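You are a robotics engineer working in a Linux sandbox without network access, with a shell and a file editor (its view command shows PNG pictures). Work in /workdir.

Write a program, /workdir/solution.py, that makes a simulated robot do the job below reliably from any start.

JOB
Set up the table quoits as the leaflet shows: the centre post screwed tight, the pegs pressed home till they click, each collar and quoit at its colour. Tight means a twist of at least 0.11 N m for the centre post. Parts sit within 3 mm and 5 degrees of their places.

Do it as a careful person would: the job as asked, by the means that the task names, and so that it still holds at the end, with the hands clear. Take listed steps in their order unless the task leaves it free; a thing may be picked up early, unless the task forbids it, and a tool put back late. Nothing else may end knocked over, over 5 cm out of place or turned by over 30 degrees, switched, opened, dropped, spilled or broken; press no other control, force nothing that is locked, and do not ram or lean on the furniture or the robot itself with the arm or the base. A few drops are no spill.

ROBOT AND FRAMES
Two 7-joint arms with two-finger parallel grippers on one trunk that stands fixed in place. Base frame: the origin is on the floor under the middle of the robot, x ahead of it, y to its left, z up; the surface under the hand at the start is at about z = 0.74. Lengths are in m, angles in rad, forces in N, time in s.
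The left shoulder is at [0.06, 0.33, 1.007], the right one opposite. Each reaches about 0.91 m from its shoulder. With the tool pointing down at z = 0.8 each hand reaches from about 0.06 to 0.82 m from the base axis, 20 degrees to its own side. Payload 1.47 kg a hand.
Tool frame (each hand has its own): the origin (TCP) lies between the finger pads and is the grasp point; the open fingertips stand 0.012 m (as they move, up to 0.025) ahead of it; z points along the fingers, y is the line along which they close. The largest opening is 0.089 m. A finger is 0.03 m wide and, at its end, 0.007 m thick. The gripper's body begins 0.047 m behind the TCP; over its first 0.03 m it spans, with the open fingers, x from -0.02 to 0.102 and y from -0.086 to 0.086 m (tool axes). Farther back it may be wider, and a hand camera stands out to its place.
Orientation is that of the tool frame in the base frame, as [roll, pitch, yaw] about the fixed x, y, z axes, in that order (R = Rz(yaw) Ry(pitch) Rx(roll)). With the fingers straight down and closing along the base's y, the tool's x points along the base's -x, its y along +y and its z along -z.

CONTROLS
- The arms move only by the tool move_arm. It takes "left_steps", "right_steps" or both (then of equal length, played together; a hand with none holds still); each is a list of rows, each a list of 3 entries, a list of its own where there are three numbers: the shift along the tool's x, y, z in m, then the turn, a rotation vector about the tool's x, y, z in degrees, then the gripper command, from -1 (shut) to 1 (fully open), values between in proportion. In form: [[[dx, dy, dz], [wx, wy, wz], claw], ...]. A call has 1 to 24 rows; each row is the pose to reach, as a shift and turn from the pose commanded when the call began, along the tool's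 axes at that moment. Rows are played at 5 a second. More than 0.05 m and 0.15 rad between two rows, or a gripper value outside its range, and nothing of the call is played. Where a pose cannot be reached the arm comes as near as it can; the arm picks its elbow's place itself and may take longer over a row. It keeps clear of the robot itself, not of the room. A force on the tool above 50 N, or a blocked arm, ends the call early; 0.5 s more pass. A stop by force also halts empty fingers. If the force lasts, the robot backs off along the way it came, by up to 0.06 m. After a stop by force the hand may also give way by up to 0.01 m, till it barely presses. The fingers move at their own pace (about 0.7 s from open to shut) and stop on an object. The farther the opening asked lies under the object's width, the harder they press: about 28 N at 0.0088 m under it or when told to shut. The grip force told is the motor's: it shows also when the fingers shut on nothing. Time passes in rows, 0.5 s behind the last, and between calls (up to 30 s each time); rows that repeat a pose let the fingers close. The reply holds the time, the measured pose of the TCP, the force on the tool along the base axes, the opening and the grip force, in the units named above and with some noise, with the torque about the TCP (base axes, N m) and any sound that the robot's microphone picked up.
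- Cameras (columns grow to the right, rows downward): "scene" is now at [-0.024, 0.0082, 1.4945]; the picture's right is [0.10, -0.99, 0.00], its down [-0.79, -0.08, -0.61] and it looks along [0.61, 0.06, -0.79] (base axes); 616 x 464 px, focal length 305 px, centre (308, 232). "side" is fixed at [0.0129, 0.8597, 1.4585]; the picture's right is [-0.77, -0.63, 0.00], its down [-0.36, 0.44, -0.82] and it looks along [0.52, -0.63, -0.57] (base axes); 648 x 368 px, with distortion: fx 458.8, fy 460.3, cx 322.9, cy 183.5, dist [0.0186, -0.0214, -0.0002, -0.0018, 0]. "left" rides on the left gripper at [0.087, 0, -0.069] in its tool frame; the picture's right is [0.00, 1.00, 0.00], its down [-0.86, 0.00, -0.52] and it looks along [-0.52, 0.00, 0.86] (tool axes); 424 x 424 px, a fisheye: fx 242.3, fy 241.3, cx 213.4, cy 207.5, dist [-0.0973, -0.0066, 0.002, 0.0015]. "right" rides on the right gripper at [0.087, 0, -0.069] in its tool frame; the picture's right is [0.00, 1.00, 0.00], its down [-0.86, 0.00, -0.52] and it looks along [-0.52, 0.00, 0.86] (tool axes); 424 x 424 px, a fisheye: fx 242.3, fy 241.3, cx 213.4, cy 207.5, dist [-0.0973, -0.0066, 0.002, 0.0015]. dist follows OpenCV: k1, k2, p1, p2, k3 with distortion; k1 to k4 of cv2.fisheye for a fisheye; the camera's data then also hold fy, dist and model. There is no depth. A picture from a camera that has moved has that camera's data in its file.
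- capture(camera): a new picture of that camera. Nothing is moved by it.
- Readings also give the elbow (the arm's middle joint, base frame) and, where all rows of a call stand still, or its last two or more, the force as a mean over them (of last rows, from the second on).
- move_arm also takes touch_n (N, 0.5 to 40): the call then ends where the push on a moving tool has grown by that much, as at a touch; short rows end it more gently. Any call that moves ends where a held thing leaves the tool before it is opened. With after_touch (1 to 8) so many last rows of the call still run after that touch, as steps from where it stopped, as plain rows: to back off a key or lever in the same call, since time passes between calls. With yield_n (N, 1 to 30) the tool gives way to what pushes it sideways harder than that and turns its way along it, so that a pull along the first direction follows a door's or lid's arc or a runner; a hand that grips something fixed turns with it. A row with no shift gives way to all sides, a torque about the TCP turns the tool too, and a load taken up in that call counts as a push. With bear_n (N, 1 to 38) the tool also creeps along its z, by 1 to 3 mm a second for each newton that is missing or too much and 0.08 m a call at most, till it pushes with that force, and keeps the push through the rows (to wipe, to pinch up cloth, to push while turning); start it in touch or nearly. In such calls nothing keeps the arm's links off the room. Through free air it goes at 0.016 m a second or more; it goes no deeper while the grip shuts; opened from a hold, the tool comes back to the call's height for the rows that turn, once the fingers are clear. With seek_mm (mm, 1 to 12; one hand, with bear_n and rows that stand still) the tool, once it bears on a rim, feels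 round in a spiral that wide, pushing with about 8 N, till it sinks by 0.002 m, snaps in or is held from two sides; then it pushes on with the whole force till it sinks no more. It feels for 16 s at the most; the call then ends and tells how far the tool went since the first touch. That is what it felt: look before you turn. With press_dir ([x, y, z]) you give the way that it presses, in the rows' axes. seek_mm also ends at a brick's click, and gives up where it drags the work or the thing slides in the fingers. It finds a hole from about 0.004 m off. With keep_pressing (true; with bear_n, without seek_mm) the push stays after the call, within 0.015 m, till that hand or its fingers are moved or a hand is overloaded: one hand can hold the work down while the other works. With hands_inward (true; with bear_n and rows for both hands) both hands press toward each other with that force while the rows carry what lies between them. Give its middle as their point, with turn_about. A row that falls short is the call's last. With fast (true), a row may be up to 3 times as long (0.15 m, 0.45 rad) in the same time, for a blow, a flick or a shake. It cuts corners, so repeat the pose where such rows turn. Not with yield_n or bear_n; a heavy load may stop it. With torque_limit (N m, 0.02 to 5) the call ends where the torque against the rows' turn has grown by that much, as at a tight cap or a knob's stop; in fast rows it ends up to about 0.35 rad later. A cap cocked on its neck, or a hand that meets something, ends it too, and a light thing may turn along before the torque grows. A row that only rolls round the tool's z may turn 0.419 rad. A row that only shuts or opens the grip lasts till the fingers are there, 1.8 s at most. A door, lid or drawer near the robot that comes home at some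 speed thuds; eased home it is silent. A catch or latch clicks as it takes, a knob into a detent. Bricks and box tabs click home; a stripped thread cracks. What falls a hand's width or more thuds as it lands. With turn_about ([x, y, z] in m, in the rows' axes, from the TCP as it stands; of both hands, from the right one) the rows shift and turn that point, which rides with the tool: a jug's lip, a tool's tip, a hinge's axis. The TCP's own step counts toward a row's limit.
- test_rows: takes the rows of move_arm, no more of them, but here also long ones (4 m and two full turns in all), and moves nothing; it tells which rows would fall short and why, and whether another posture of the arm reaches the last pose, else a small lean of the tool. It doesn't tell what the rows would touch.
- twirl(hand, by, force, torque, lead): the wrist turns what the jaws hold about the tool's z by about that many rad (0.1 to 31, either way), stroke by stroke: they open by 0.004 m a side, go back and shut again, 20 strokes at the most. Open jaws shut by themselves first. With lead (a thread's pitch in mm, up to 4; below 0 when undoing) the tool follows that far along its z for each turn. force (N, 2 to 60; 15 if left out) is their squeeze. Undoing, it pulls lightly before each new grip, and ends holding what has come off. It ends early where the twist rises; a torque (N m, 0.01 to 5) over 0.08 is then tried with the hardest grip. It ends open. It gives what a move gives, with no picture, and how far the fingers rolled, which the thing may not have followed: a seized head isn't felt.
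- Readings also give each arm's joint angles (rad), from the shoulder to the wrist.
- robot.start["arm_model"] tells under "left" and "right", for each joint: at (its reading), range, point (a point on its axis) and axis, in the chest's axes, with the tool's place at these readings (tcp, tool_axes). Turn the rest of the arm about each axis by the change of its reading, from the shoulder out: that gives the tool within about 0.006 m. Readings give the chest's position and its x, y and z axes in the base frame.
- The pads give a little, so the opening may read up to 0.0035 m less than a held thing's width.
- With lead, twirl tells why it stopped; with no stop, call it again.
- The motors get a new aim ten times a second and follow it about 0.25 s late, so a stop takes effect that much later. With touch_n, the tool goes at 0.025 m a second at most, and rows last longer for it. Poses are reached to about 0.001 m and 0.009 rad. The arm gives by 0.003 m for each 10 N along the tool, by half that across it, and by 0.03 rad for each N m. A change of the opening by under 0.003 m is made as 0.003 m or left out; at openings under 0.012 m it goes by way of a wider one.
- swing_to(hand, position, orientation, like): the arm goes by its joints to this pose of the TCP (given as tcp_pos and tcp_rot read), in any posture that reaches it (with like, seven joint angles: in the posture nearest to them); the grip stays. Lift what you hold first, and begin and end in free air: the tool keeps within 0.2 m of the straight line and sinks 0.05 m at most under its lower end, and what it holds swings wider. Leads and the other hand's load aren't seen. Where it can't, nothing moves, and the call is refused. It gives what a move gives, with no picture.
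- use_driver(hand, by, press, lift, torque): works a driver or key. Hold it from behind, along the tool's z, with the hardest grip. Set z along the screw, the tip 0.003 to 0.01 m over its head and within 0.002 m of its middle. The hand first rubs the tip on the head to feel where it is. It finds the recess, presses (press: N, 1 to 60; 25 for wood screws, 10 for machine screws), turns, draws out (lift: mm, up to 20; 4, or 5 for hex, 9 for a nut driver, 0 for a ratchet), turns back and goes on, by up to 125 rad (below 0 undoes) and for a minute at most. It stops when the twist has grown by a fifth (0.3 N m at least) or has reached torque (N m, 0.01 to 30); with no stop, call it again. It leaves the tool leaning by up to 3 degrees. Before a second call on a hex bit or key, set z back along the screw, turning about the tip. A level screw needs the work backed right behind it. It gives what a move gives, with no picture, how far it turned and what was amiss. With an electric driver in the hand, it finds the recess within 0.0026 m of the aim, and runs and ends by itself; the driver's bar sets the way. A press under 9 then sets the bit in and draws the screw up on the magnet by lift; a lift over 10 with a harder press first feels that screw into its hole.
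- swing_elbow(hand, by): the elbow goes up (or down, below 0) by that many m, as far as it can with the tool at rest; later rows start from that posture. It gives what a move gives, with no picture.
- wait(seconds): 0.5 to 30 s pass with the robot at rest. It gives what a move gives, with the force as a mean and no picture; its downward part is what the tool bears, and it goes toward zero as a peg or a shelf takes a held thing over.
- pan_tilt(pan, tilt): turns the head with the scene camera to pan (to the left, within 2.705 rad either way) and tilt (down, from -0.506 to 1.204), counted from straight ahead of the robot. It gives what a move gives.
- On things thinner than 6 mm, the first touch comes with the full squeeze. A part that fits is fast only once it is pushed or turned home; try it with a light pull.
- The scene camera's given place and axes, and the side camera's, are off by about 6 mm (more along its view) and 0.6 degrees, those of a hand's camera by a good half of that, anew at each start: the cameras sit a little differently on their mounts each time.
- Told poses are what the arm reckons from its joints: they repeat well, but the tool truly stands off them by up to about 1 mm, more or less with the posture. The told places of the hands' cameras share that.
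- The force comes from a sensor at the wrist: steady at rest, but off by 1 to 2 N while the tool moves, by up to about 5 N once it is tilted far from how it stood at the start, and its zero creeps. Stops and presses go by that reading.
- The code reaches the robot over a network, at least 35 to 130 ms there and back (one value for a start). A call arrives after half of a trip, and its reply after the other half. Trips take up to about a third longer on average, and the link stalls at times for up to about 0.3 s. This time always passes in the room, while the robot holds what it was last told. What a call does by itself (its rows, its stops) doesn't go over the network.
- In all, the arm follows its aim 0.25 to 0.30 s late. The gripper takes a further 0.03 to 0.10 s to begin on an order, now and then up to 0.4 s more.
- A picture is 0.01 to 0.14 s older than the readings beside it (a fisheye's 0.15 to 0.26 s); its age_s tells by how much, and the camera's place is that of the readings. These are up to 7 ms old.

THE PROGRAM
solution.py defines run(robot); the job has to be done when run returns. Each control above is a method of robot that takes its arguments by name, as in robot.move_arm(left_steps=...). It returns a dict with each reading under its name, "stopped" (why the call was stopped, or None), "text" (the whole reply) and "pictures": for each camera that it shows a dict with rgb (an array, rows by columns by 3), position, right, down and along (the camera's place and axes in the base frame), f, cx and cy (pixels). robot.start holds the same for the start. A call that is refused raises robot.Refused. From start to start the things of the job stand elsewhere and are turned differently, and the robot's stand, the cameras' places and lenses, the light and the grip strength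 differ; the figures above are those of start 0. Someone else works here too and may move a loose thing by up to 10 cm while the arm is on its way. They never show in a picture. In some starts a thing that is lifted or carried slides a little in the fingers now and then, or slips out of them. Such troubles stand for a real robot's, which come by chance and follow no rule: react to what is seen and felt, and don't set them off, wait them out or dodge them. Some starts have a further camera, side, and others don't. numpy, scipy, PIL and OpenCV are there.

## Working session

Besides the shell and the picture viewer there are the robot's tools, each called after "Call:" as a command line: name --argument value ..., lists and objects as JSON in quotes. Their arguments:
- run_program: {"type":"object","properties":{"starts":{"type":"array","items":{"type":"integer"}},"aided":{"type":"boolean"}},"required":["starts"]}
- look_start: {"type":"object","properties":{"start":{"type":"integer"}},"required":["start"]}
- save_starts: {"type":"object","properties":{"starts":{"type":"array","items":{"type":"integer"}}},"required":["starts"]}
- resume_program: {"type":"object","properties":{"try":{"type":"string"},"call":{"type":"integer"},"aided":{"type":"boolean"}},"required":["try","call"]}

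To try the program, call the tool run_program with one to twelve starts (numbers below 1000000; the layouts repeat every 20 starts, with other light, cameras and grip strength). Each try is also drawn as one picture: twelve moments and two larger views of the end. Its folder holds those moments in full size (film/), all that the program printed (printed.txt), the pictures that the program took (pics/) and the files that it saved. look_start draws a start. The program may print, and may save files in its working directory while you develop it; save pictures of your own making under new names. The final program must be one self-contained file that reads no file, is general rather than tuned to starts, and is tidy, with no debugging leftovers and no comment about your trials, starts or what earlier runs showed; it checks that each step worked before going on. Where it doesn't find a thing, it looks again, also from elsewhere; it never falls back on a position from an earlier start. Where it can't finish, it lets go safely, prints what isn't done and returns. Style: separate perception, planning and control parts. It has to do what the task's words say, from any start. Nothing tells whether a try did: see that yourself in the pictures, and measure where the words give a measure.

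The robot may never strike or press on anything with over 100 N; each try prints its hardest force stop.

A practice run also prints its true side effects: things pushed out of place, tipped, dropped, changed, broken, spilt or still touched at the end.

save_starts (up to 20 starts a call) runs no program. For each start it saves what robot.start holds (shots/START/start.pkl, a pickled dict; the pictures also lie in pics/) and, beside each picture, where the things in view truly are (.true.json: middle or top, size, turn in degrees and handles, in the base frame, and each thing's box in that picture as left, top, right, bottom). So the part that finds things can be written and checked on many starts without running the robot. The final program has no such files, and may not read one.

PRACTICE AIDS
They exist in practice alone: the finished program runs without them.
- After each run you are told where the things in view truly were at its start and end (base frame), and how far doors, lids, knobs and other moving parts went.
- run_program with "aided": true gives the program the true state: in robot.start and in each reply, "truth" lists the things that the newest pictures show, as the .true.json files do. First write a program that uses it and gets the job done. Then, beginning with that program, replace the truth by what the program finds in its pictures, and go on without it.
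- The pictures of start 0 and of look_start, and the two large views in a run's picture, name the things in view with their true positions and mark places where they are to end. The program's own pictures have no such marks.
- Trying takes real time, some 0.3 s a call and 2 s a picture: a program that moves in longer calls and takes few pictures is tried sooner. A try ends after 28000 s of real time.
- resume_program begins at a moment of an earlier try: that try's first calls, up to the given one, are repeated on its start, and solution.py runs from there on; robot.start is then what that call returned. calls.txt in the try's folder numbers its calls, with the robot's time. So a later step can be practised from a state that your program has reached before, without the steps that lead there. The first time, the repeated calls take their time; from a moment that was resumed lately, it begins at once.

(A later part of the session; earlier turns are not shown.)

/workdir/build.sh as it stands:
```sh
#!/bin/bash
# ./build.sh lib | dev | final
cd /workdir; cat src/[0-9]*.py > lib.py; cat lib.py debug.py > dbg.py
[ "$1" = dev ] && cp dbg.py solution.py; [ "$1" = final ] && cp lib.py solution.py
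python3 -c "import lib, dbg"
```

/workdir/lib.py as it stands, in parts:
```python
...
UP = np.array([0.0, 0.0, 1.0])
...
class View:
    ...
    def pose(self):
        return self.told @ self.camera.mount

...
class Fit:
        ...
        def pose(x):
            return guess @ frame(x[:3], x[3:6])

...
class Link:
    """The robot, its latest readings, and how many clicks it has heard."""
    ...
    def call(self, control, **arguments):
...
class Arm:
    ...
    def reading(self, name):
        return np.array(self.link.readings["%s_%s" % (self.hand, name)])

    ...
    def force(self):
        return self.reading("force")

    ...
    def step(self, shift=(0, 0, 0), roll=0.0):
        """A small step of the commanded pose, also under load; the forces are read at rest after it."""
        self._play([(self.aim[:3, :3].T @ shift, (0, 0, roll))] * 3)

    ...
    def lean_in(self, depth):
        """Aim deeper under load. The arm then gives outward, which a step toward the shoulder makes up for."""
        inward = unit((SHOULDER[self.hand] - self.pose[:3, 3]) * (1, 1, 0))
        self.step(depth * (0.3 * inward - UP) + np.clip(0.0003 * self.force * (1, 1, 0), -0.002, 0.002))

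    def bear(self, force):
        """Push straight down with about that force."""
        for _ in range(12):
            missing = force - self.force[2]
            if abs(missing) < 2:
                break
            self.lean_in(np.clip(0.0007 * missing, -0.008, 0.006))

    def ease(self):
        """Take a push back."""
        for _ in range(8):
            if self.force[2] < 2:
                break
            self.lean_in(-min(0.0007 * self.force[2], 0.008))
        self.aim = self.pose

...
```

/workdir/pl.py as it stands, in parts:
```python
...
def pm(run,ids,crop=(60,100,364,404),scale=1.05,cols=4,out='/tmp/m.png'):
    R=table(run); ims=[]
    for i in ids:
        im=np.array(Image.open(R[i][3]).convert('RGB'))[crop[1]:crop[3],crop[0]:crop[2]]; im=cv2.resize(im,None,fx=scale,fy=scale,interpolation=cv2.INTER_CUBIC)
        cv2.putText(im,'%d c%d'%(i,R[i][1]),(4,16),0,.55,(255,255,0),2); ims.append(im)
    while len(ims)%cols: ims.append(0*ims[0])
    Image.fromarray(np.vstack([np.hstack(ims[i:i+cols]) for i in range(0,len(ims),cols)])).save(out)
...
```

```bash
cd /workdir; cat debug.py; cat mkprobe.sh; cat probe_state.py; cat pl.py; cat pv.py; cat /tmp/r175.py
```

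```text
# ---- dev wrapper (not in the final file) ----
import pickle as _pickle, time as _time, traceback as _tb
np.set_printoptions(precision=4, suppress=True, linewidth=220)
_LOG = []; _TR = []; _STATE = {}
def _ps(T): return 'None' if T is None else '%s y%.1f l%.1f' % (T[:3, 3], np.degrees(yaw_of(T)), np.degrees(lean_of(T)))
def tr(*a):
    _TR.append('%d t%.0f ' % (len(_LOG), _STATE.get('t', 0)) + ' '.join(str(x) for x in a))
    if _STATE.get('echo'): print(_TR[-1])
def _true(name, pose):
    T = _STATE.get('truth') or []
    key = {'lower bar': 'lower cross', 'upper bar': 'upper cross'}.get(name, 'peg' if name.startswith('peg') else name)
    c = [t for t in T if key in t['name']]
    if not c or pose is None: return ''
    t = min(c, key=lambda t: np.linalg.norm(np.array(t['centre']) - pose[:3, 3]))
    e = (pose[:3, 3] - t['centre']) * 1000 + (0, 0, 7 * (name == 'lower bar'))
    if np.linalg.norm(e) > 30: return '| -'
    return '| err %s y%s T%s' % (np.round(e, 1), t['yaw'], t['tilt'])
def _slide(r):
    T = r['truth']['things'] if isinstance(r['truth'], dict) else r['truth']
    for h, arm in _STATE['job'].arms.items():
        if arm.part is None: _STATE.pop('in' + h, None); continue
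        P = frame(r[h + '_tcp_pos']); P[:3, :3] = Rotation.from_euler('xyz', r[h + '_tcp_rot']).as_matrix()
        key = {'upper bar': 'upper cross'}.get(arm.part.name, 'peg' if arm.part.shape is PEG else arm.part.name)
        c = [t for t in T if key in t['name'] and np.linalg.norm(np.array(t['centre']) - (P @ inverse(arm.on_part))[:3, 3]) < 0.025]
        if not c: continue
        t = min(c, key=lambda t: np.linalg.norm(np.array(t['centre']) - P[:3, 3]))
        e = (apply(inverse(P), t['centre']) - inverse(arm.on_part)[:3, 3]) * 1000
        now = np.r_[e, t['tilt'] - np.degrees(lean_of(P @ inverse(arm.on_part)))]
        if 'in' + h not in _STATE or abs(now - _STATE['in' + h]).max() > 1.6:
            tr('  INHAND' if 'in' + h not in _STATE else '  SLIDE', arm.part.name, np.round(now, 1), 'F', r[h + '_force']); _STATE['in' + h] = now
class _Rec:
    def __init__(s, robot): s._r = robot; s.start = robot.start; s.Refused = robot.Refused
    def __getattr__(s, name):
        def f(**k):
            try: r = getattr(s._r, name)(**k)
            except s.Refused as e:
                _LOG.append((name, k, str(e))); raise
            q = dict(r); q['pictures'] = {c: {a: b for a, b in p.items() if a != 'rgb'} for c, p in r.get('pictures', {}).items()}
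            _LOG.append((name, k, q))
            if 't' in r: _STATE['t'] = r['t']
            if name == 'capture' and 'truth' in r:
                new = r['truth']['things'] if isinstance(r['truth'], dict) else r['truth']
                _STATE['truth'] = new + [t for t in _STATE.get('truth', []) if not any(u['name'] == t['name'] and (t['name'] != 'peg' or np.linalg.norm(np.subtract(u['centre'], t['centre'])) < 0.01) for u in new)][:24]
            ex = [l[:110] for l in r['text'].split('\n') if not l.startswith(('t:', 'left_', 'right_', 'chest', 'head', 'left joints', 'right joints', 'taken'))]
            if name == 'move_arm' and 'truth' in r and 'job' in _STATE: _slide(r)
            if name == 'swing_to': tr('     . swing', k['hand'], r[k['hand'] + '_joint angles'], ex or '')
            if name == 'wait': tr('     . wait', r['left_force'], r['left_torque'], r['right_force'], ex or '')
            if name == 'move_arm':
                h = 'left' if 'left_steps' in k else 'right'
                opts = {a: b for a, b in k.items() if not a.endswith('steps') and a != 'press_dir'}
                F = np.array(r[h + '_force'])
                if ex or opts or np.linalg.norm(F) > 2.5 or len(k[h + '_steps']) in (1, 3):
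                    tr('     .', h[0], opts or '', r[h + '_tcp_pos'], 'F', r[h + '_force'], 'Tz', r[h + '_torque'][2], 'w', r[h + '_gripper_width'], ex or '')
            return r
        return f
def _wrap(owner, name, after=None, before=None):
    f = getattr(owner, name) if owner else globals()[name]
    def g(*a, **k):
        if before: before(*a, **k)
        t = _time.process_time(); r = f(*a, **k)
        _STATE['dt'] = _time.process_time() - t
        if after: after(r, *a, **k)
        return r
    setattr(owner, name, g) if owner else globals().__setitem__(name, g)
_Fit0 = Fit.__init__
def _fit(self, *a, **k):
    _Fit0(self, *a, **k); _STATE['fit'] = self; _STATE['fits'] = _STATE.get('fits', [])[-3:] + [self]
Fit.__init__ = _fit
def _m(): f = _STATE['fit']; return 'm%.2f/%d' % (f.match, f.expected)
_wrap(Scene, 'track_cross', lambda r, s, *a, **k: tr('  cross', r, _ps(s.cross.pose), _m(), _true('lower bar', s.cross.pose)))
_wrap(Scene, 'track', lambda r, s, p, v: tr('  track', p.name, r, _ps(p.pose), _m(), len(p.views), _true(p.name, p.pose)))
_wrap(Scene, 'find_parts', lambda r, s, plan, **k: [tr('  found', p.name, _ps(p.pose), _true(p.name, p.pose)) for p in s.loose()] + [tr('  dt %.1f' % _STATE['dt'])])
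_wrap(Scene, 'read_surroundings', lambda r, s, plan: tr('  leaflet', s.leaflet[:, :3].min(0, initial=9), s.leaflet[:, :3].max(0, initial=-9), 'trays %.3f' % (s.trays.sum() * Plan.cell ** 2)))
_wrap(Scene, 'check_seat', lambda r, s, p, v, *a: (_STATE['was'] or p.seated) and tr('  seated', p.name, p.seated, len(v), np.round((_STATE['fit'].pose - s.target(p))[:3, 3] * 1000, 1), 'l%.1f' % np.degrees(lean_of(_STATE['fit'].pose)), _m(), _true(p.name, _STATE['fit'].pose)), lambda s, p, *a: _STATE.update(was=p.seated))
_wrap(None, 'calibrate', lambda r, v, *a: tr('  calib', len(v), np.round(r[0][:3, 3] * 1000, 1), np.round(Rotation.from_matrix(r[0][:3, :3]).as_rotvec() * 1000, 1), _ps(r[1]), '%.2f' % r[2], _true('lower bar', r[1])))
_wrap(None, 'transfer', lambda g, s, p, *a, **k: tr('  transfer', p.name, g and (g.hand, np.round(coordinates(p.pose @ g.on_part, 0), 3), round(g.opening, 3), round(g.cost, 2)), 'dt %.1f' % _STATE['dt']))
def _d(arm, f):
    d = inverse(arm.pose) @ f.pose @ arm.on_part
    c = (inverse(arm.pose) @ f.pose)[:3, 3] - inverse(arm.on_part)[:3, 3]
    return '%s r%.1f m%.2f/%d' % (np.round(c * 1000, 1), np.degrees(Rotation.from_matrix(d[:3, :3]).as_rotvec()[1]), f.match, f.expected)
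def _held(r, s, arm, v):
    fits = _STATE['fits']; d = (arm.held_pose - _STATE['hp'])[:3, 3] * 1000
    tr('  held' if abs(d).max() < 1e-3 else '  ADOPTED', arm.part.name, np.round(d, 1), ' '.join('%.2f' % f.match for f in fits), '/%d' % fits[0].expected, 'true', np.round(_STATE.get('in' + arm.hand, []), 1), 'at', np.round(arm.coordinates, 2))
_wrap(Handler, 'check_grip', _held, lambda s, arm, v: _STATE.update(hp=arm.held_pose, fits=[]))
for _n in ('fetch', 'put_down', 'survey', 'relay', 'screw_post', 'press', 'tighten', 'press_home', 'inspect', 'look_for_cross', 'drag'):
    _wrap(Job, _n, None, (lambda n: lambda s, *a, **k: tr(n.upper(), *[x.name for x in a if isinstance(x, Part)]))(_n))
_wrap(Job, 'gauge', lambda r, s, arm, g: tr('  GAUGE', arm.part.name, '%.1f' % (1000 * (r - g)[2, 3])))
_wrap(Job, 'height_over_seat', lambda r, s, arm: arm.part.shape is PEG and tr('  over', '%.1f' % (1000 * r), _true(arm.part.name, arm.held_pose)))
_S0 = Setback.__init__
def _sb(self, *a): _S0(self, *a); tr('SETBACK', *a)
Setback.__init__ = _sb
_J0 = Job.__init__
def _j(self, r): _J0(self, r); _STATE['job'] = self
Job.__init__ = _j

AIM_ERR = 0.0
_fh0 = Job.find_hole
def _fh(self, arm, goal):
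    rng = np.random.default_rng(int(abs(arm.pose[0, 3] * arm.pose[1, 3]) * 1e7))
    a = rng.uniform(0, 6.28); e = AIM_ERR * rng.uniform(0.3, 1) * np.array([np.cos(a), np.sin(a), 0])
    n = len(_LOG); _fh0(self, arm, shifted(goal, e))
    at = arm.pose[:3, 3] - goal[:3, 3]
    tr('  HOLE', arm.part.name, 'injected', np.round(e[:2] * 1000, 1), 'dabs', sum('touch_n' in k for _, k, _r in _LOG[n:]), 'found at (tool)', np.round((arm.pose[:3, :3].T @ (at * (1, 1, 0)))[:2] * 1000, 1), 'over %.1f' % (at[2] * 1000), 'true', np.round(_STATE.get('in' + arm.hand, []), 1))
Job.find_hole = _fh
PEGS_ONLY = False
_tr0 = Job.thread_ring
def _ring_stop(self, ring):
    if PEGS_ONLY: raise RuntimeError('probe over')
    _tr0(self, ring)
Job.thread_ring = _ring_stop
DROPS = 0.0
_go0 = Handler._go
def _go_drop(self, arm, pose):
    if DROPS and arm.part is not None and not hasattr(arm.part, 'dropped') and distance(arm.pose, pose) > 0.12:
        arm.part.dropped = True
        rng = np.random.default_rng(int(abs(arm.pose[0, 3]) * 1e4))
        if rng.random() > DROPS: return _go0(self, arm, pose)
        way = route(arm.hand, arm.coordinates, pose, arm.opening, self.scene.spheres(arm.part), arm.load)
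        arm.follow(way[:2])
        count = int(max(np.linalg.norm((way[2] - way[1])[:3]) / 0.025, np.linalg.norm((way[2] - way[1])[3:]) / 0.125)) + 1
        n = int(rng.integers(0, min(count, 18)))
        poses = [from_coordinates(way[1] + (way[2] - way[1]) * (i + 1) / count) for i in range(min(n + 4, count))]
        rows = arm._rows(poses)
        steps = [[[float(v) for v in a], [float(v) for v in np.degrees(b)], -1.0 if i < n else float((arm.opening + 0.006) * 2 / FULL_OPENING - 1)] for i, (a, b) in enumerate(rows)]
        self.link.call('move_arm', **{arm.hand + '_steps': steps}); arm.aim = arm.pose
        lost = arm.part; arm.forget_part(); lost.pose = None; arm.set_opening(0.0)
        tr('DROPPED', lost.name, poses[min(n + 1, len(poses) - 1)][:3, 3])
        raise Setback('test drop of the ' + lost.name)
    _go0(self, arm, pose)
Handler._go = _go_drop
for _n in ('get_bearings', 'work'):
    def _g(self, _f=getattr(Job, _n)):
        try: return _f(self)
        except Setback: raise
        except Exception as e: 'probe over' in str(e) or print(_tb.format_exc()[-600:]); raise
    setattr(Job, _n, _g)
_run = run
def run(robot):
    try: _run(_Rec(robot))
    except Exception: print(_tb.format_exc()[-500:])
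    finally:
        print('calls', len(_LOG), 't', _STATE.get('t'), 'cpu %.0f' % _time.process_time())
        open('trace.txt', 'w').write('\n'.join(_TR) + '\n')
        _pickle.dump(({k: v for k, v in robot.start.items() if k != 'pictures'}, _LOG), open('log.pkl', 'wb'))
#!/bin/bash
# mkprobe.sh RUN SEATED MORE
cd /workdir; ./build.sh lib; (cat dbg.py; echo "_RUN, _SEATED, _MORE = '$1', $2, $3"; cat probe_state.py) > solution.py


import glob, json
from PIL import Image
def _bearings(self):
    T2C = frame(CAMERA_AT); a = unit(CAMERA_ALONG); T2C[:3, :3] = np.column_stack([(0, 1, 0), np.cross(a, (0, 1, 0)), a])
    L = []
    for n in sorted(glob.glob('/workdir/runs/%s/pics/*.png' % _RUN)):
        if n.split('/')[-1].startswith('000') or len(L) >= 17: continue
        h = n[:-4].split('_')[-1]; p = json.load(open(n[:-4] + '.json')); p['rgb'] = np.array(Image.open(n).convert('RGB'))
        v = View(p, self.arms[h].camera, np.eye(4), FULL_OPENING); v.tool = v.told @ inverse(T2C); L.append(v)
    S = self.scene; S.find_cross(Plan(L[:7])); S.read_surroundings(Plan(L[:7]))
    for vs in (L[7:12], L[12:17]):
        m, p, match = calibrate(vs, S.cross.shape, S.cross.pose); vs[0].camera.mount = m; S.move_cross(p)
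    P = Plan(L[:7]); S.read_surroundings(P); S.find_parts(P)
    for p in S.parts[:_SEATED]: S.book(p, True); p.fast = isinstance(p.shape, Stick)
    self.recover(S.parts[_SEATED])
Job.get_bearings = _bearings
_ring0 = Job.thread_ring
def _ring(self, ring):
    if self.scene.parts.index(ring) > _SEATED + _MORE: raise RuntimeError("probe over")
    _ring0(self, ring)
Job.thread_ring = _ring
"""pl.py RUN [first last]: the pictures of a final-build run with call number, time and TCP;  pm(run, ids) montage"""
import sys
from pv import *
def table(run):
    f=folder(run); calls=[l.split() for l in open(f+'/calls.txt')]; caps=[c for c in calls if c[3]=='capture']
    names=[n for n in sorted(glob.glob(f+'/pics/*.png'),key=lambda n:int(n.split('/')[-1].split('_')[0])) if not n.split('/')[-1].startswith('000')]
    out=[]
    for i,(n,c) in enumerate(zip(names,caps)):
        p=json.load(open(n[:-4]+'.json')); T=frame(p['position']); T[:3,:3]=np.column_stack([p['right'],p['down'],p['along']]); T=T@inverse(TOOL_TO_CAM)
        out.append((i,int(c[0]),float(c[1]),n,T))
    return out
def pm(run,ids,crop=(60,100,364,404),scale=1.05,cols=4,out='/tmp/m.png'):
    R=table(run); ims=[]
    for i in ids:
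        im=np.array(Image.open(R[i][3]).convert('RGB'))[crop[1]:crop[3],crop[0]:crop[2]]; im=cv2.resize(im,None,fx=scale,fy=scale,interpolation=cv2.INTER_CUBIC)
        cv2.putText(im,'%d c%d'%(i,R[i][1]),(4,16),0,.55,(255,255,0),2); ims.append(im)
    while len(ims)%cols: ims.append(0*ims[0])
    Image.fromarray(np.vstack([np.hstack(ims[i:i+cols]) for i in range(0,len(ims),cols)])).save(out)
if __name__=='__main__':
    a,b=(int(sys.argv[2]),int(sys.argv[3])) if len(sys.argv)>2 else (0,9999)
    for i,c,t,n,T in table(sys.argv[1])[a:b]:
        if T[2,3]<0.93: print(i,'c%d'%c,int(t),n.split('_')[-1][0],T[:3,3].round(3),'tilt',round(180-np.degrees(lean_of(T))))
"""views from the pictures of a run without a log"""
from dev import *
TOOL_TO_CAM=frame(CAMERA_AT); _a=unit(CAMERA_ALONG); TOOL_TO_CAM[:3,:3]=np.column_stack([(0,1,0),np.cross(_a,(0,1,0)),_a])
def pic_views(run):
    f=folder(run); cams={h:Camera() for h in HANDS}; V={}
    for n in sorted(glob.glob(f+'/pics/*.png'),key=lambda n:int(n.split('/')[-1].split('_')[0])):
        k,h=n.split('/')[-1][:-4].split('_'); k=int(k)
        if k==0: continue
        p=json.load(open(n[:-4]+'.json')); p['rgb']=np.array(Image.open(n).convert('RGB'))
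        v=View(p,cams[h],np.eye(4),FULL_OPENING); v.tool=v.told@inverse(TOOL_TO_CAM); v.hand=h; V[k]=v
    return V
def bearings(V):
    L=[V[k] for k in sorted(V)]; S=Scene(); first=L[:7]
    assert S.find_cross(Plan(first)); S.read_surroundings(Plan(first))
    for vs in (L[7:12],L[12:17]):
        m,p,match=calibrate(vs,S.cross.shape,S.cross.pose); vs[0].camera.mount=m; S.move_cross(p)
    P=Plan(first); S.read_surroundings(P); S.find_parts(P); return S
import sys; sys.path.insert(0,'/workdir')
from pl import *
V=pic_views('061_175'); S=bearings(V); L=[V[k] for k in sorted(V)]
for p in S.parts[:4]: S.book(p,True)
S.find_cross(Plan(L[33:40])); print('cross',ps(S.cross.pose))
peg=S.pegs[2]; S.pegs[3].pose=None
peg.pose=frame((0.645,0.415,0.788)); peg.views=[]
for i in (52,53):
    L[i].opening=(FULL_OPENING,0.026)[i-52]; print(S.track(peg,L[i]),ps(peg.pose))
held=inverse(shifted(L[54].tool,-0.02*UP))@peg.pose; axis=unit(held[:3,2]*(1,0,1)); across=np.array([0,1.,0]); held[:3,:3]=np.column_stack([np.cross(across,axis),across,axis]); held[1,3]=0
print('held',held[:3,3])
for i in (54,55,56):
    v=L[i]; v.opening=0.0135
    pose=fit_held(PEG,v.tool@held,v); held=inverse(v.tool)@pose; peg.pose=pose
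    print(i,'held',held[:3,3],'axis',held[:3,2],'foot',apply(pose,(0,0,-PEG.height/2)),'tool',v.tool[:3,3],round(np.degrees(yaw_of(v.tool))))
    if i>54: print('   ',S.track_cross([v]),ps(S.cross.pose),'seat',S.target(peg)[:3,3])
v=L[57]; v.opening=0.026; S.book(peg,True); print(S.track_cross([v]),ps(S.cross.pose),'seat',S.target(peg)[:3,3],'tool',v.tool[:3,3])
fit=Fit(PEG,S.target(peg),[v],flat(0.002,0,0.005,0.05),S.hiding(peg,S.cross,S.upper),7); print('fit',fit.match,fit.expected,(fit.pose-S.target(peg))[:3,3],np.degrees(lean_of(fit.pose)))
Image.fromarray(np.hstack([draw(L[56],[(S.cross.shape,S.cross.pose)],3,crop=90,centre=S.target(peg)[:3,3]),draw(v,[(PEG,fit.pose)],3,crop=90,centre=S.target(peg)[:3,3])])).save('/tmp/m.png')
```

```bash
cd /workdir; ls runs | tail -20; cat runs/061_start174/printed.txt; python3 pl.py 061_174 0 400 | head -120
```

```text
058_start151
058_start152
058_start153
058_start154
058_start155
058_start156
058_start157
059_start86
060_start164
060_start165
060_start166
060_start167
060_start168
060_start169
061_start170
061_start171
061_start172
061_start173
061_start174
061_start175
Setback while trying to put in the peg for yellow: the peg for yellow left the fingers.
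Setback while trying to put in the peg for red: the fingers shut to 0.0000 m on the peg for red.
Setback while trying to put in the peg for red: no hand can take the peg for red.
Setback while trying to put in the peg for red: no hand can take the peg for red.
Setback while trying to put on the blue collar: no hand can take the blue collar.
Setback while trying to put on the green collar: the green collar left the fingers.
The table quoits are set up.
3 c15 36 l [0.463 0.52  0.929] tilt 46
5 c19 45 l [0.47  0.223 0.929] tilt 46
7 c23 54 l [0.623 0.092 0.891] tilt 0
8 c25 58 l [0.569 0.043 0.856] tilt 31
9 c27 61 l [0.636 0.041 0.881] tilt 1
10 c29 66 l [0.588 0.021 0.891] tilt 0
11 c31 69 l [0.551 0.041 0.921] tilt 0
12 c36 85 r [0.58  0.081 0.892] tilt 0
13 c38 88 r [0.598 0.011 0.856] tilt 31
14 c40 92 r [0.631 0.069 0.881] tilt 0
15 c42 96 r [0.625 0.016 0.891] tilt 1
16 c44 99 r [ 0.591 -0.007  0.92 ] tilt 0
17 c48 122 l [0.779 0.525 0.885] tilt 11
18 c51 126 l [0.779 0.524 0.8  ] tilt 11
19 c56 132 l [0.778 0.524 0.79 ] tilt 11
20 c64 154 l [0.5   0.061 0.881] tilt 0
21 c67 158 l [0.498 0.061 0.795] tilt 0
22 c72 164 l [0.498 0.061 0.786] tilt 1
23 c74 170 l [0.563 0.05  0.845] tilt 0
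24 c78 174 l [0.562 0.049 0.796] tilt 0
25 c84 183 l [0.562 0.048 0.881] tilt 0
26 c86 187 l [0.621 0.257 0.887] tilt 0
27 c89 190 l [0.62  0.257 0.847] tilt 0
28 c94 196 l [0.621 0.256 0.836] tilt 0
29 c96 201 l [0.602 0.048 0.898] tilt 0
30 c99 204 l [0.602 0.049 0.851] tilt 0
31 c104 210 l [0.604 0.048 0.883] tilt 0
32 c106 216 l [0.603 0.047 0.879] tilt 0
33 c195 371 l [0.623 0.312 0.883] tilt 0
34 c198 374 l [0.623 0.312 0.84 ] tilt 0
35 c203 380 l [0.624 0.311 0.831] tilt 1
36 c206 386 l [ 0.601 -0.042  0.916] tilt 1
37 c209 390 l [ 0.6   -0.042  0.854] tilt 1
38 c228 415 l [ 0.601 -0.042  0.883] tilt 0
39 c230 419 l [0.627 0.361 0.882] tilt 0
40 c233 423 l [0.626 0.361 0.839] tilt 0
41 c238 429 l [0.627 0.361 0.83 ] tilt 0
42 c240 434 l [0.691 0.045 0.917] tilt 0
43 c244 439 l [0.692 0.046 0.856] tilt 0
44 c267 469 l [0.69  0.046 0.884] tilt 0
45 c269 473 l [0.627 0.411 0.883] tilt 0
46 c272 477 l [0.627 0.411 0.841] tilt 0
47 c277 483 l [0.627 0.411 0.831] tilt 0
51 c290 511 l [0.464 0.52  0.93 ] tilt 46
53 c294 519 l [0.47  0.224 0.929] tilt 46
55 c298 549 l [0.631 0.461 0.882] tilt 1
56 c301 552 l [0.631 0.46  0.84 ] tilt 1
57 c306 559 l [0.63 0.46 0.83] tilt 0
58 c309 566 l [0.511 0.052 0.918] tilt 0
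59 c312 569 l [0.51  0.051 0.856] tilt 0
60 c332 596 l [0.507 0.053 0.883] tilt 0
61 c336 607 r [ 0.645 -0.581  0.881] tilt 0
62 c339 611 r [ 0.648 -0.572  0.795] tilt 0
66 c355 643 l [0.464 0.521 0.93 ] tilt 46
68 c359 651 l [0.47  0.223 0.929] tilt 46
70 c363 670 l [0.828 0.061 0.886] tilt 34
74 c374 697 l [0.463 0.522 0.93 ] tilt 46
76 c378 705 l [0.471 0.223 0.929] tilt 46
78 c383 742 r [0.549 0.157 0.882] tilt 1
82 c394 769 l [0.463 0.521 0.93 ] tilt 46
84 c398 778 l [0.47  0.223 0.93 ] tilt 46
86 c402 807 l [0.545 0.152 0.886] tilt 43
87 c405 810 l [0.544 0.152 0.808] tilt 42
88 c410 817 l [0.544 0.152 0.789] tilt 42
89 c412 822 l [0.614 0.158 0.92 ] tilt 48
90 c414 824 l [0.615 0.158 0.857] tilt 48
91 c436 853 l [0.61  0.157 0.886] tilt 48
95 c466 908 l [0.463 0.52  0.929] tilt 46
97 c470 916 l [0.47  0.223 0.929] tilt 46
99 c474 929 l [0.506 0.583 0.882] tilt 0
100 c477 932 l [0.506 0.582 0.795] tilt 0
101 c482 938 l [0.506 0.581 0.786] tilt 0
102 c485 947 l [ 0.594 -0.04   0.883] tilt 0
103 c489 955 l [ 0.594 -0.039  0.881] tilt 0
104 c491 959 l [0.58  0.365 0.88 ] tilt 1
105 c494 963 l [0.58  0.365 0.801] tilt 0
106 c499 969 l [0.58  0.364 0.793] tilt 0
110 c513 996 l [0.463 0.521 0.929] tilt 46
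112 c517 1004 l [0.471 0.224 0.929] tilt 46
114 c522 1020 l [0.58  0.367 0.882] tilt 1
115 c525 1023 l [0.58  0.366 0.803] tilt 0
116 c530 1030 l [0.58  0.366 0.793] tilt 0
117 c532 1035 l [0.689 0.048 0.884] tilt 0
118 c539 1048 l [0.687 0.047 0.882] tilt 0
119 c543 1060 r [0.477 0.246 0.883] tilt 8
120 c546 1063 r [0.477 0.246 0.805] tilt 8
121 c551 1069 r [0.478 0.247 0.795] tilt 8
122 c553 1073 r [0.508 0.055 0.885] tilt 8
123 c561 1087 r [0.51  0.056 0.884] tilt 8
124 c565 1097 l [0.539 0.312 0.882] tilt 0
125 c568 1100 l [0.537 0.312 0.803] tilt 1
126 c573 1106 l [0.538 0.311 0.793] tilt 0
127 c575 1111 l [0.603 0.141 0.883] tilt 0
128 c584 1130 l [0.603 0.14  0.882] tilt 1
129 c586 1135 l [0.544 0.419 0.882] tilt 0
130 c589 1139 l [0.544 0.419 0.803] tilt 0
131 c594 1145 l [0.543 0.42  0.793] tilt 0
132 c597 1152 l [0.598 0.049 0.882] tilt 0
133 c601 1160 l [0.598 0.05  0.882] tilt 0
134 c603 1164 l [ 0.473 -0.201  0.876] tilt 0
135 c606 1168 l [ 0.471 -0.201  0.8  ] tilt 0
136 c611 1174 l [ 0.471 -0.202  0.79 ] tilt 1
137 c613 1179 l [ 0.594 -0.04   0.88 ] tilt 0
138 c620 1189 l [ 0.594 -0.041  0.877] tilt 0
139 c622 1192 l [ 0.431 -0.312  0.884] tilt 23
140 c625 1196 l [ 0.43  -0.312  0.798] tilt 24
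141 c630 1203 l [ 0.429 -0.312  0.788] tilt 23
142 c633 1210 l [0.691 0.043 0.883] tilt 14
143 c641 1222 l [0.691 0.043 0.88 ] tilt 14
144 c645 1232 r [ 0.559 -0.284  0.877] tilt 1
145 c648 1234 r [ 0.558 -0.284  0.8  ] tilt 0
146 c653 1241 r [ 0.558 -0.284  0.79 ] tilt 0
147 c655 1247 r [0.509 0.053 0.879] tilt 0
148 c664 1260 r [0.51  0.054 0.877] tilt 0
149 c666 1264 r [ 0.655 -0.354  0.879] tilt 8
150 c669 1267 r [ 0.654 -0.354  0.802] tilt 8
151 c674 1274 r [ 0.654 -0.354  0.792] tilt 8
152 c677 1281 r [0.605 0.142 0.881] tilt 8
153 c685 1293 r [0.605 0.142 0.878] tilt 8
154 c688 1308 l [ 0.623 -0.161  0.882] tilt 34
```

```bash
cd /workdir; python3 -c "
from pl import *
pm('061_174',[86,87,88,89,90,91,102,128],crop=(80,100,344,364),scale=1.6,cols=4)
"; sed -n '408,440p' runs/061_start174/calls.txt | cut -c1-200
```

```text
408 815.7 s move_arm
409 817.1 s move_arm
410 817.2 s capture
411 822.5 s move_arm
412 822.5 s capture
413 824.5 s move_arm
414 824.5 s capture
415 826.0 s move_arm
416 827.4 s move_arm
417 828.8 s move_arm
418 830.2 s move_arm
419 833.1 s move_arm
420 834.5 s move_arm
421 835.9 s move_arm
422 837.4 s move_arm
423 838.6 s move_arm
424 839.8 s move_arm
425 841.0 s move_arm
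426 842.2 s move_arm
427 843.4 s move_arm
428 844.6 s move_arm
429 845.8 s move_arm
430 847.0 s move_arm
431 848.2 s move_arm
432 849.5 s move_arm
433 850.7 s move_arm
434 851.7 s move_arm
435 853.3 s move_arm
436 853.3 s capture
437 857.8 s move_arm
438 860.0 s move_arm
439 861.2 s move_arm
440 862.5 s move_arm
```

View /tmp/m.png

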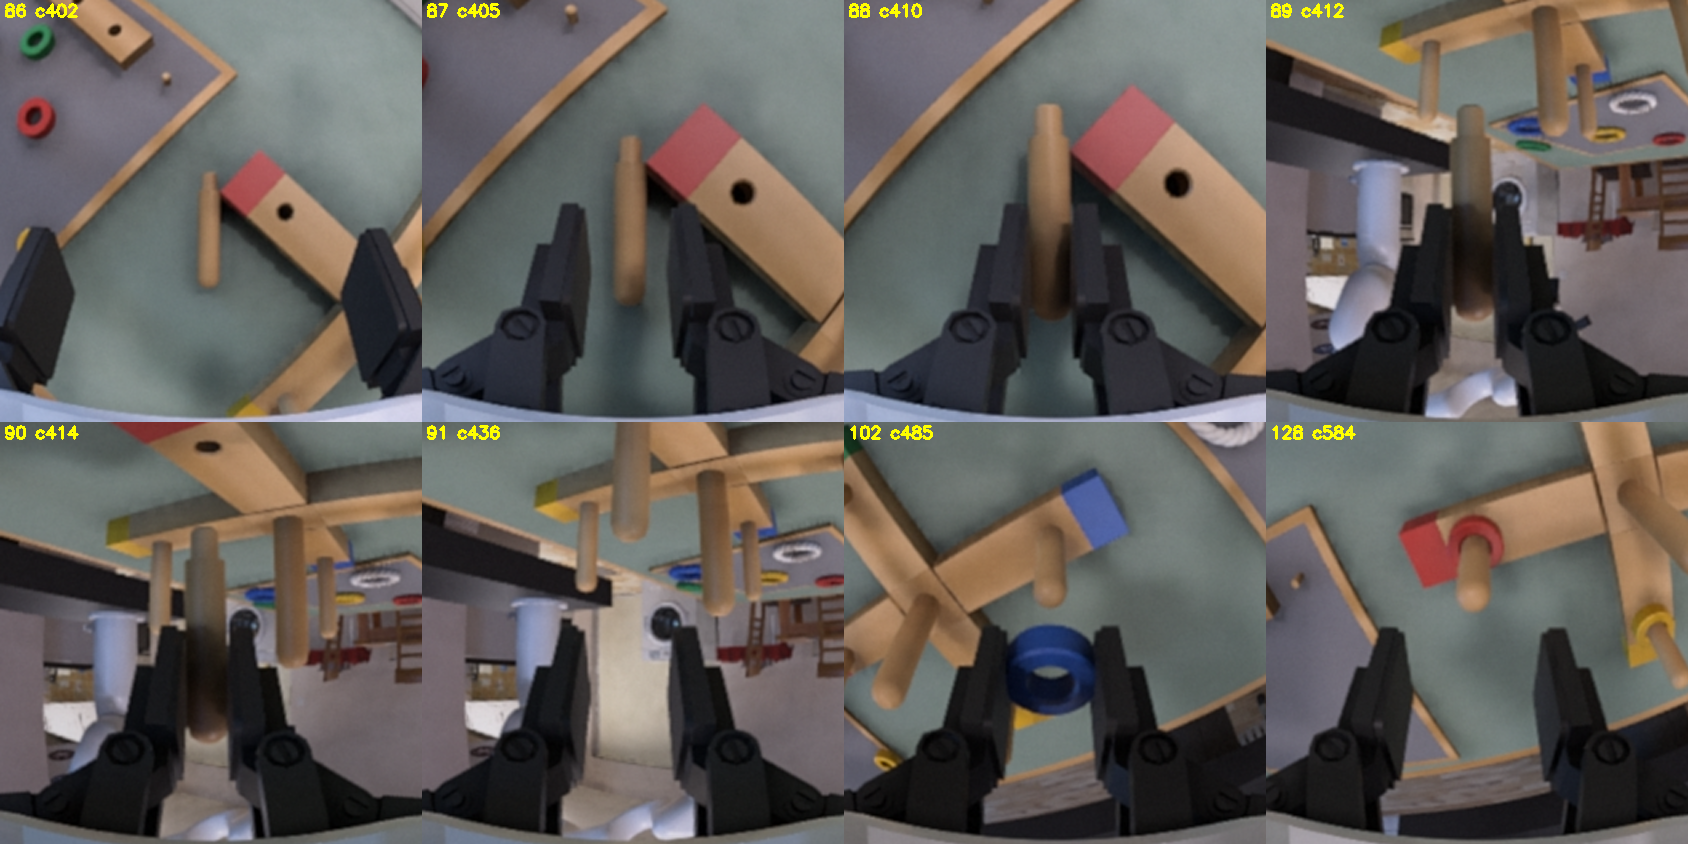

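```bash
cd /workdir; ls runs/061_start174 runs/061_start175; sed -n '436,466p' runs/061_start174/calls.txt | awk '{printf "%s:%s:%s  ", $1,$2,$4} END{print ""}'; sed -n '280,445p' runs/061_start175/calls.txt | awk '{printf "%s:%s%s ", $1,$2,($4=="capture"?"C":"")} END{print ""}'
```

```text
runs/061_start174:
calls.txt
film
film.png
pics
printed.txt
solution.py

runs/061_start175:
calls.txt
film
film.png
pics
printed.txt
solution.py
436:853.3:capture  437:857.8:move_arm  438:860.0:move_arm  439:861.2:move_arm  440:862.5:move_arm  441:863.6:move_arm  442:864.9:move_arm  443:866.1:move_arm  444:867.3:move_arm  445:868.5:move_arm  446:869.7:move_arm  447:870.9:move_arm  448:872.1:move_arm  449:873.3:move_arm  450:874.5:move_arm  451:875.7:move_arm  452:877.0:move_arm  453:878.4:move_arm  454:880.5:move_arm  455:881.9:move_arm  456:885.9:move_arm  457:889.9:swing_to  458:893.5:move_arm  459:893.5:capture  460:898.4:move_arm  461:898.4:capture  462:902.7:move_arm  463:905.9:move_arm  464:905.9:capture  465:908.4:move_arm  466:908.4:capture  
280:532.3 281:532.3C 282:536.4 283:536.5C 284:537.8 285:539.9 286:539.9C 287:541.4 288:543.6 289:544.6 290:546.0 291:546.1C 292:551.8 293:553.2 294:553.2C 295:554.7 296:556.1 297:557.5 298:559.4 299:559.4C 300:561.0 301:562.4 302:563.8 303:565.2 304:568.0 305:569.4 306:570.8 307:572.1 308:573.5 309:574.8 310:576.2 311:577.6 312:579.0 313:580.5 314:581.8 315:583.2 316:584.5 317:585.9 318:587.3 319:588.6 320:590.0 321:591.3 322:592.7 323:594.0 324:595.4 325:596.7 326:598.1 327:599.4 328:600.8 329:602.1 330:603.5 331:605.0 332:606.4 333:607.8 334:609.1 335:610.5 336:612.0 337:613.4 338:614.8 339:616.1 340:617.5 341:618.8 342:620.2 343:621.5 344:622.9 345:624.3 346:625.7 347:627.1 348:628.5 349:629.9 350:631.3 351:632.7 352:634.1 353:635.4 354:636.8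 355:638.1 356:639.5 357:641.0 358:642.4 359:643.7 360:645.1 361:646.5 362:647.9 363:649.3 364:650.7 365:652.1 366:653.4 367:654.8 368:656.2 369:657.6 370:658.9 371:660.3 372:661.8 373:663.2 374:664.5 375:666.0 376:667.3 377:668.7 378:670.1 379:671.5 380:672.9 381:674.3 382:675.7 383:677.1 384:678.5 385:679.9 386:681.3 387:682.7 388:684.1 389:685.5 390:686.9 391:688.3 392:689.7 393:691.1 394:692.5 395:693.9 396:695.3 397:696.7 398:698.0 399:699.4 400:700.8 401:702.2 402:703.6 403:705.0 404:706.5 405:707.9 406:709.3 407:710.8 408:712.0 409:713.2 410:714.4 411:715.6 412:716.8 413:718.0 414:719.2 415:720.4 416:721.6 417:722.8 418:724.0 419:725.1 420:726.9 421:726.9C 422:731.6 423:736.3 424:738.0 425:739.2 426:740.4 427:741.6 428:742.8 429:744.0 430:745.2 431:746.4 432:747.6 433:748.9 434:750.1 435:751.3 436:752.5 437:753.7 438:754.9 439:756.1 440:757.3 441:758.5 442:759.8 443:761.2 444:766.6 445:770.9 
```

```bash
cd /workdir
./build.sh lib; cat lib.py > solution.py; cat >> solution.py <<'EOF'


np.set_printoptions(precision=4, suppress=True, linewidth=200)
def show(link, arm, tag):
    r = link.readings
    T = r.get('truth'); T = T['things'] if isinstance(T, dict) else (T or [])
    pegs = [t for t in T if 'peg' in t['name'] and np.linalg.norm(np.array(t['centre'])[:2] - arm.pose[:2, 3]) < 0.04]
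    print(tag, arm.pose[:3, 3], 'F', arm.force, 'w', arm.opening, [(t['centre'], t['tilt']) for t in pegs], [l for l in r['text'].splitlines() if l.startswith(('heard', 'stop'))])
def run(robot):
    link = Link(robot); arm = Arm(link, 'left'); arm.asked = 0.0
    print(arm.pose, arm.reading('joint angles'))
    show(link, arm, 'start')
    link.call('capture', camera='left')
    T = link.readings.get('truth'); T = T['things'] if isinstance(T, dict) else (T or [])
    for t in T: print({k: v for k, v in t.items() if k in ('name', 'centre', 'yaw', 'tilt')})
    for i in range(14):
        arm.lean_in(0.003); show(link, arm, i)
        if link.clicks or arm.force[2] > 44: break
    link.call('capture', camera='left')
    arm.ease(); show(link, arm, 'eased')
    arm.step(0.03 * UP); link.call('capture', camera='left'); show(link, arm, 'up')
EOF
```

```text
(no output)
```

Call:
resume_program --try "061_start174" --call 438 --aided true

```text
start 174: the program ran to its end; ended at 880 s after 19 calls; force stops 0; side effects: none; picture: runs/062_start174/film.png
truly, at the start (base frame, m): lower cross bar middle [0.605, 0.05, 0.757], turned -90.0 degrees; upper cross bar middle [0.8, 0.492, 0.75], turned 118.0 degrees; red collar middle [0.54, 0.313, 0.754], turned -93.0 degrees; red quoit middle [0.651, -0.356, 0.753], turned -156.0 degrees; blue collar middle [0.507, 0.584, 0.746], turned -126.0 degrees; blue quoit middle [0.474, -0.201, 0.753], turned 157.0 degrees; yellow collar middle [0.476, 0.245, 0.754], turned 158.0 degrees; yellow quoit middle [0.559, -0.284, 0.753], turned 79.0 degrees; green collar middle [0.582, 0.366, 0.754], turned -98.0 degrees; green quoit middle [0.431, -0.309, 0.75], turned -51.0 degrees; white collar middle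 [0.545, 0.421, 0.754], turned -93.0 degrees; white quoit middle [0.621, -0.164, 0.753], turned -120.0 degrees; centre post middle [0.622, 0.258, 0.79], turned -93.0 degrees; peg middle [0.632, 0.463, 0.788], turned -93.0 degrees; peg middle [0.63, 0.413, 0.788], turned -93.0 degrees; peg middle [0.627, 0.363, 0.788], turned -93.0 degrees
truly, at the end (base frame, m): lower cross bar middle [0.6, 0.051, 0.757], turned -92.0 degrees; upper cross bar middle [0.599, 0.05, 0.75], turned -2.0 degrees; red collar middle [0.54, 0.313, 0.754], turned -93.0 degrees; red quoit middle [0.651, -0.356, 0.753], turned -156.0 degrees; blue collar middle [0.507, 0.584, 0.746], turned -126.0 degrees; blue quoit middle [0.474, -0.201, 0.753], turned 157.0 degrees; yellow collar middle [0.476, 0.245, 0.754], turned 158.0 degrees; yellow quoit middle [0.559, -0.284, 0.753], turned 79.0 degrees; green collar middle [0.581, 0.366, 0.754], turned -98.0 degrees; green quoit middle [0.431, -0.309, 0.75], turned -51.0 degrees; white collar middle [0.545, 0.421, 0.754], turned -93.0 degrees; white quoit middle [0.621, -0.164, 0.753], turned -120.0 degrees; centre post middle [0.6, 0.051, 0.802], turned -133.0 degrees; peg middle [0.509, 0.053, 0.785], turned -134.0 degrees; peg middle [0.6, 0.14, 0.789], turned -78.0 degrees; peg middle [0.689, 0.048, 0.785], turned -165.0 degrees
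ow 8 (left hand): the force on the tool changed by as much as was asked; the commanded pose now lies on the row's line, as far along as the tool got"]
{'name': 'lower cross bar', 'centre': [0.6, 0.051, 0.757], 'yaw': -92.0, 'tilt': 0}
{'name': 'upper cross bar', 'centre': [0.599, 0.051, 0.75], 'yaw': -2.0, 'tilt': 0}
{'name': 'red collar', 'centre': [0.54, 0.313, 0.754], 'yaw': -93.0, 'tilt': 0}
{'name': 'red quoit', 'centre': [0.651, -0.356, 0.753], 'yaw': -156.0, 'tilt': 0}
{'name': 'blue collar', 'centre': [0.507, 0.584, 0.746], 'yaw': -126.0, 'tilt': 0}
{'name': 'blue quoit', 'centre': [0.474, -0.201, 0.753], 'yaw': 157.0, 'tilt': 0}
{'name': 'yellow collar', 'centre': [0.476, 0.245, 0.754], 'yaw': 158.0, 'tilt': 0}
{'name': 'yellow quoit', 'centre': [0.559, -0.284, 0.753], 'yaw': 79.0, 'tilt': 0}
{'name': 'green collar', 'centre': [0.581, 0.366, 0.754], 'yaw': -98.0, 'tilt': 0}
{'name': 'green quoit', 'centre': [0.431, -0.309, 0.75], 'yaw': -51.0, 'tilt': 9}
{'name': 'white collar', 'centre': [0.545, 0.421, 0.754], 'yaw': -93.0, 'tilt': 0}
{'name': 'white quoit', 'centre': [0.621, -0.164, 0.753], 'yaw': -120.0, 'tilt': 0}
{'name': 'centre post', 'centre': [0.6, 0.051, 0.802], 'yaw': -133.0, 'tilt': 0}
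{'name': 'peg', 'centre': [0.509, 0.053, 0.785], 'yaw': -134.0, 'tilt': 0}
{'name': 'peg', 'centre': [0.601, 0.139, 0.789], 'yaw': -78.0, 'tilt': 4}
{'name': 'peg', 'centre': [0.689, 0.048, 0.785], 'yaw': -165.0, 'tilt': 0}
0 [0.6011 0.1395 0.8506] F [-0.7 -0.1  4.3] w 0.0 [([0.601, 0.139, 0.789], 4)] []
1 [0.6011 0.1393 0.8504] F [-0.2  0.1  8.5] w 0.0 [([0.601, 0.139, 0.789], 4)] []
2 [0.601  0.1391 0.8503] F [-0.6  0.2 12.8] w 0.0 [([0.601, 0.139, 0.789], 4)] []
3 [0.6008 0.1386 0.8501] F [-0.4  0.8 17.3] w 0.0 [([0.6, 0.139, 0.789], 4)] []
4 [0.6008 0.1383 0.8501] F [-0.9  0.3 20.1] w 0.0 [([0.6, 0.139, 0.789], 4)] []
5 [0.6005 0.1381 0.8499] F [-1.   0.2 24.5] w 0.0 [([0.6, 0.139, 0.789], 5)] []
6 [0.6    0.1378 0.8498] F [-1.2  0.5 28.6] w 0.0 [([0.6, 0.139, 0.789], 5)] []
7 [0.5998 0.1374 0.8496] F [-1.3  0.  32.8] w 0.0 [([0.6, 0.139, 0.789], 5)] []
8 [0.5993 0.1371 0.8495] F [-1.6  0.1 37.6] w 0.0 [([0.6, 0.138, 0.789], 6)] []
9 [0.5993 0.1369 0.8493] F [-1.8  0.8 42.1] w 0.0 [([0.6, 0.138, 0.789], 6)] []
10 [0.5988 0.1372 0.8492] F [-1.4  1.  46.8] w 0.0 [([0.6, 0.138, 0.789], 6)] []
eased [0.5977 0.1398 0.8502] F [-0.8 -0.2  0.7] w 0.0 [([0.6, 0.14, 0.789], 4)] []
up [0.5983 0.14   0.8794] F [-0.6 -0.3  0. ] w 0.0 [([0.6, 0.14, 0.789], 4)] []
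```

```bash
cd /workdir
cat lib.py > solution.py; cat >> solution.py <<'EOF'


np.set_printoptions(precision=4, suppress=True, linewidth=200)
def show(link, arm, tag):
    r = link.readings
    T = r.get('truth'); T = T['things'] if isinstance(T, dict) else (T or [])
    pegs = [t for t in T if 'peg' in t['name'] and np.linalg.norm(np.array(t['centre'])[:2] - arm.pose[:2, 3]) < 0.04]
    bar = [t for t in T if 'lower' in t['name']]
    print(tag, arm.pose[:3, 3], 'F', arm.force, [(t['centre'], t['tilt']) for t in pegs], [(t['centre'][:2], t['yaw']) for t in bar], [l for l in r['text'].splitlines() if l.startswith(('heard'))])
def run(robot):
    link = Link(robot); arm = Arm(link, 'left'); arm.asked = 0.0
    link.call('capture', camera='left')
    arm.bear(34); show(link, arm, 'bear')
    for i in range(14):
        arm.step((0.0009, 0.0009, 0)); show(link, arm, i)
        if link.clicks or np.hypot(*arm.force[:2]) > 12: break
    arm.ease(); show(link, arm, 'eased')
    arm.step(0.03 * UP); link.call('capture', camera='left'); show(link, arm, 'up')
EOF
```

```text
(no output)
```

Call:
resume_program --try "061_start174" --call 438 --aided true

```text
start 174: the program ran to its end; ended at 872 s after 12 calls; force stops 0; side effects: none; picture: runs/063_start174/film.png
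truly, at the start (base frame, m): lower cross bar middle [0.605, 0.05, 0.757], turned -90.0 degrees; upper cross bar middle [0.8, 0.492, 0.75], turned 118.0 degrees; red collar middle [0.54, 0.313, 0.754], turned -93.0 degrees; red quoit middle [0.651, -0.356, 0.753], turned -156.0 degrees; blue collar middle [0.507, 0.584, 0.746], turned -126.0 degrees; blue quoit middle [0.474, -0.201, 0.753], turned 157.0 degrees; yellow collar middle [0.476, 0.245, 0.754], turned 158.0 degrees; yellow quoit middle [0.559, -0.284, 0.753], turned 79.0 degrees; green collar middle [0.582, 0.366, 0.754], turned -98.0 degrees; green quoit middle [0.431, -0.309, 0.75], turned -51.0 degrees; white collar middle [0.545, 0.421, 0.754], turned -93.0 degrees; white quoit middle [0.621, -0.164, 0.753], turned -120.0 degrees; centre post middle [0.622, 0.258, 0.79], turned -93.0 degrees; peg middle [0.632, 0.463, 0.788], turned -93.0 degrees; peg middle [0.63, 0.413, 0.788], turned -93.0 degrees; peg middle [0.627, 0.363, 0.788], turned -93.0 degrees
truly, at the end (base frame, m): lower cross bar middle [0.6, 0.051, 0.757], turned -92.0 degrees; upper cross bar middle [0.599, 0.051, 0.75], turned -2.0 degrees; red collar middle [0.54, 0.313, 0.754], turned -93.0 degrees; red quoit middle [0.651, -0.356, 0.753], turned -156.0 degrees; blue collar middle [0.507, 0.584, 0.746], turned -126.0 degrees; blue quoit middle [0.474, -0.201, 0.753], turned 157.0 degrees; yellow collar middle [0.476, 0.245, 0.754], turned 158.0 degrees; yellow quoit middle [0.559, -0.284, 0.753], turned 79.0 degrees; green collar middle [0.581, 0.366, 0.754], turned -98.0 degrees; green quoit middle [0.431, -0.309, 0.75], turned -51.0 degrees; white collar middle [0.545, 0.421, 0.754], turned -93.0 degrees; white quoit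 middle [0.621, -0.164, 0.753], turned -120.0 degrees; centre post middle [0.6, 0.051, 0.802], turned -133.0 degrees; peg middle [0.509, 0.053, 0.785], turned -134.0 degrees; peg middle [0.601, 0.141, 0.785], turned -78.0 degrees; peg middle [0.689, 0.048, 0.785], turned -165.0 degrees
bear [0.6007 0.1371 0.8495] F [-0.7  0.3 32.6] [([0.601, 0.138, 0.789], 5)] [([0.6, 0.051], -92.0)] []
0 [0.6011 0.1372 0.8494] F [-0.9 -0.6 32.8] [([0.601, 0.138, 0.789], 5)] [([0.6, 0.051], -92.0)] []
1 [0.602  0.1401 0.8462] F [-0.7  0.4 28.2] [([0.601, 0.14, 0.785], 3)] [([0.6, 0.051], -92.0)] ['heard: snap']
eased [0.6012 0.1417 0.8467] F [-1.3 -0.1  0.7] [([0.601, 0.141, 0.785], 2)] [([0.6, 0.051], -92.0)] []
up [0.6006 0.1417 0.8768] F [-0.9 -0.4  0. ] [([0.601, 0.141, 0.785], 2)] [([0.6, 0.051], -92.0)] []
```

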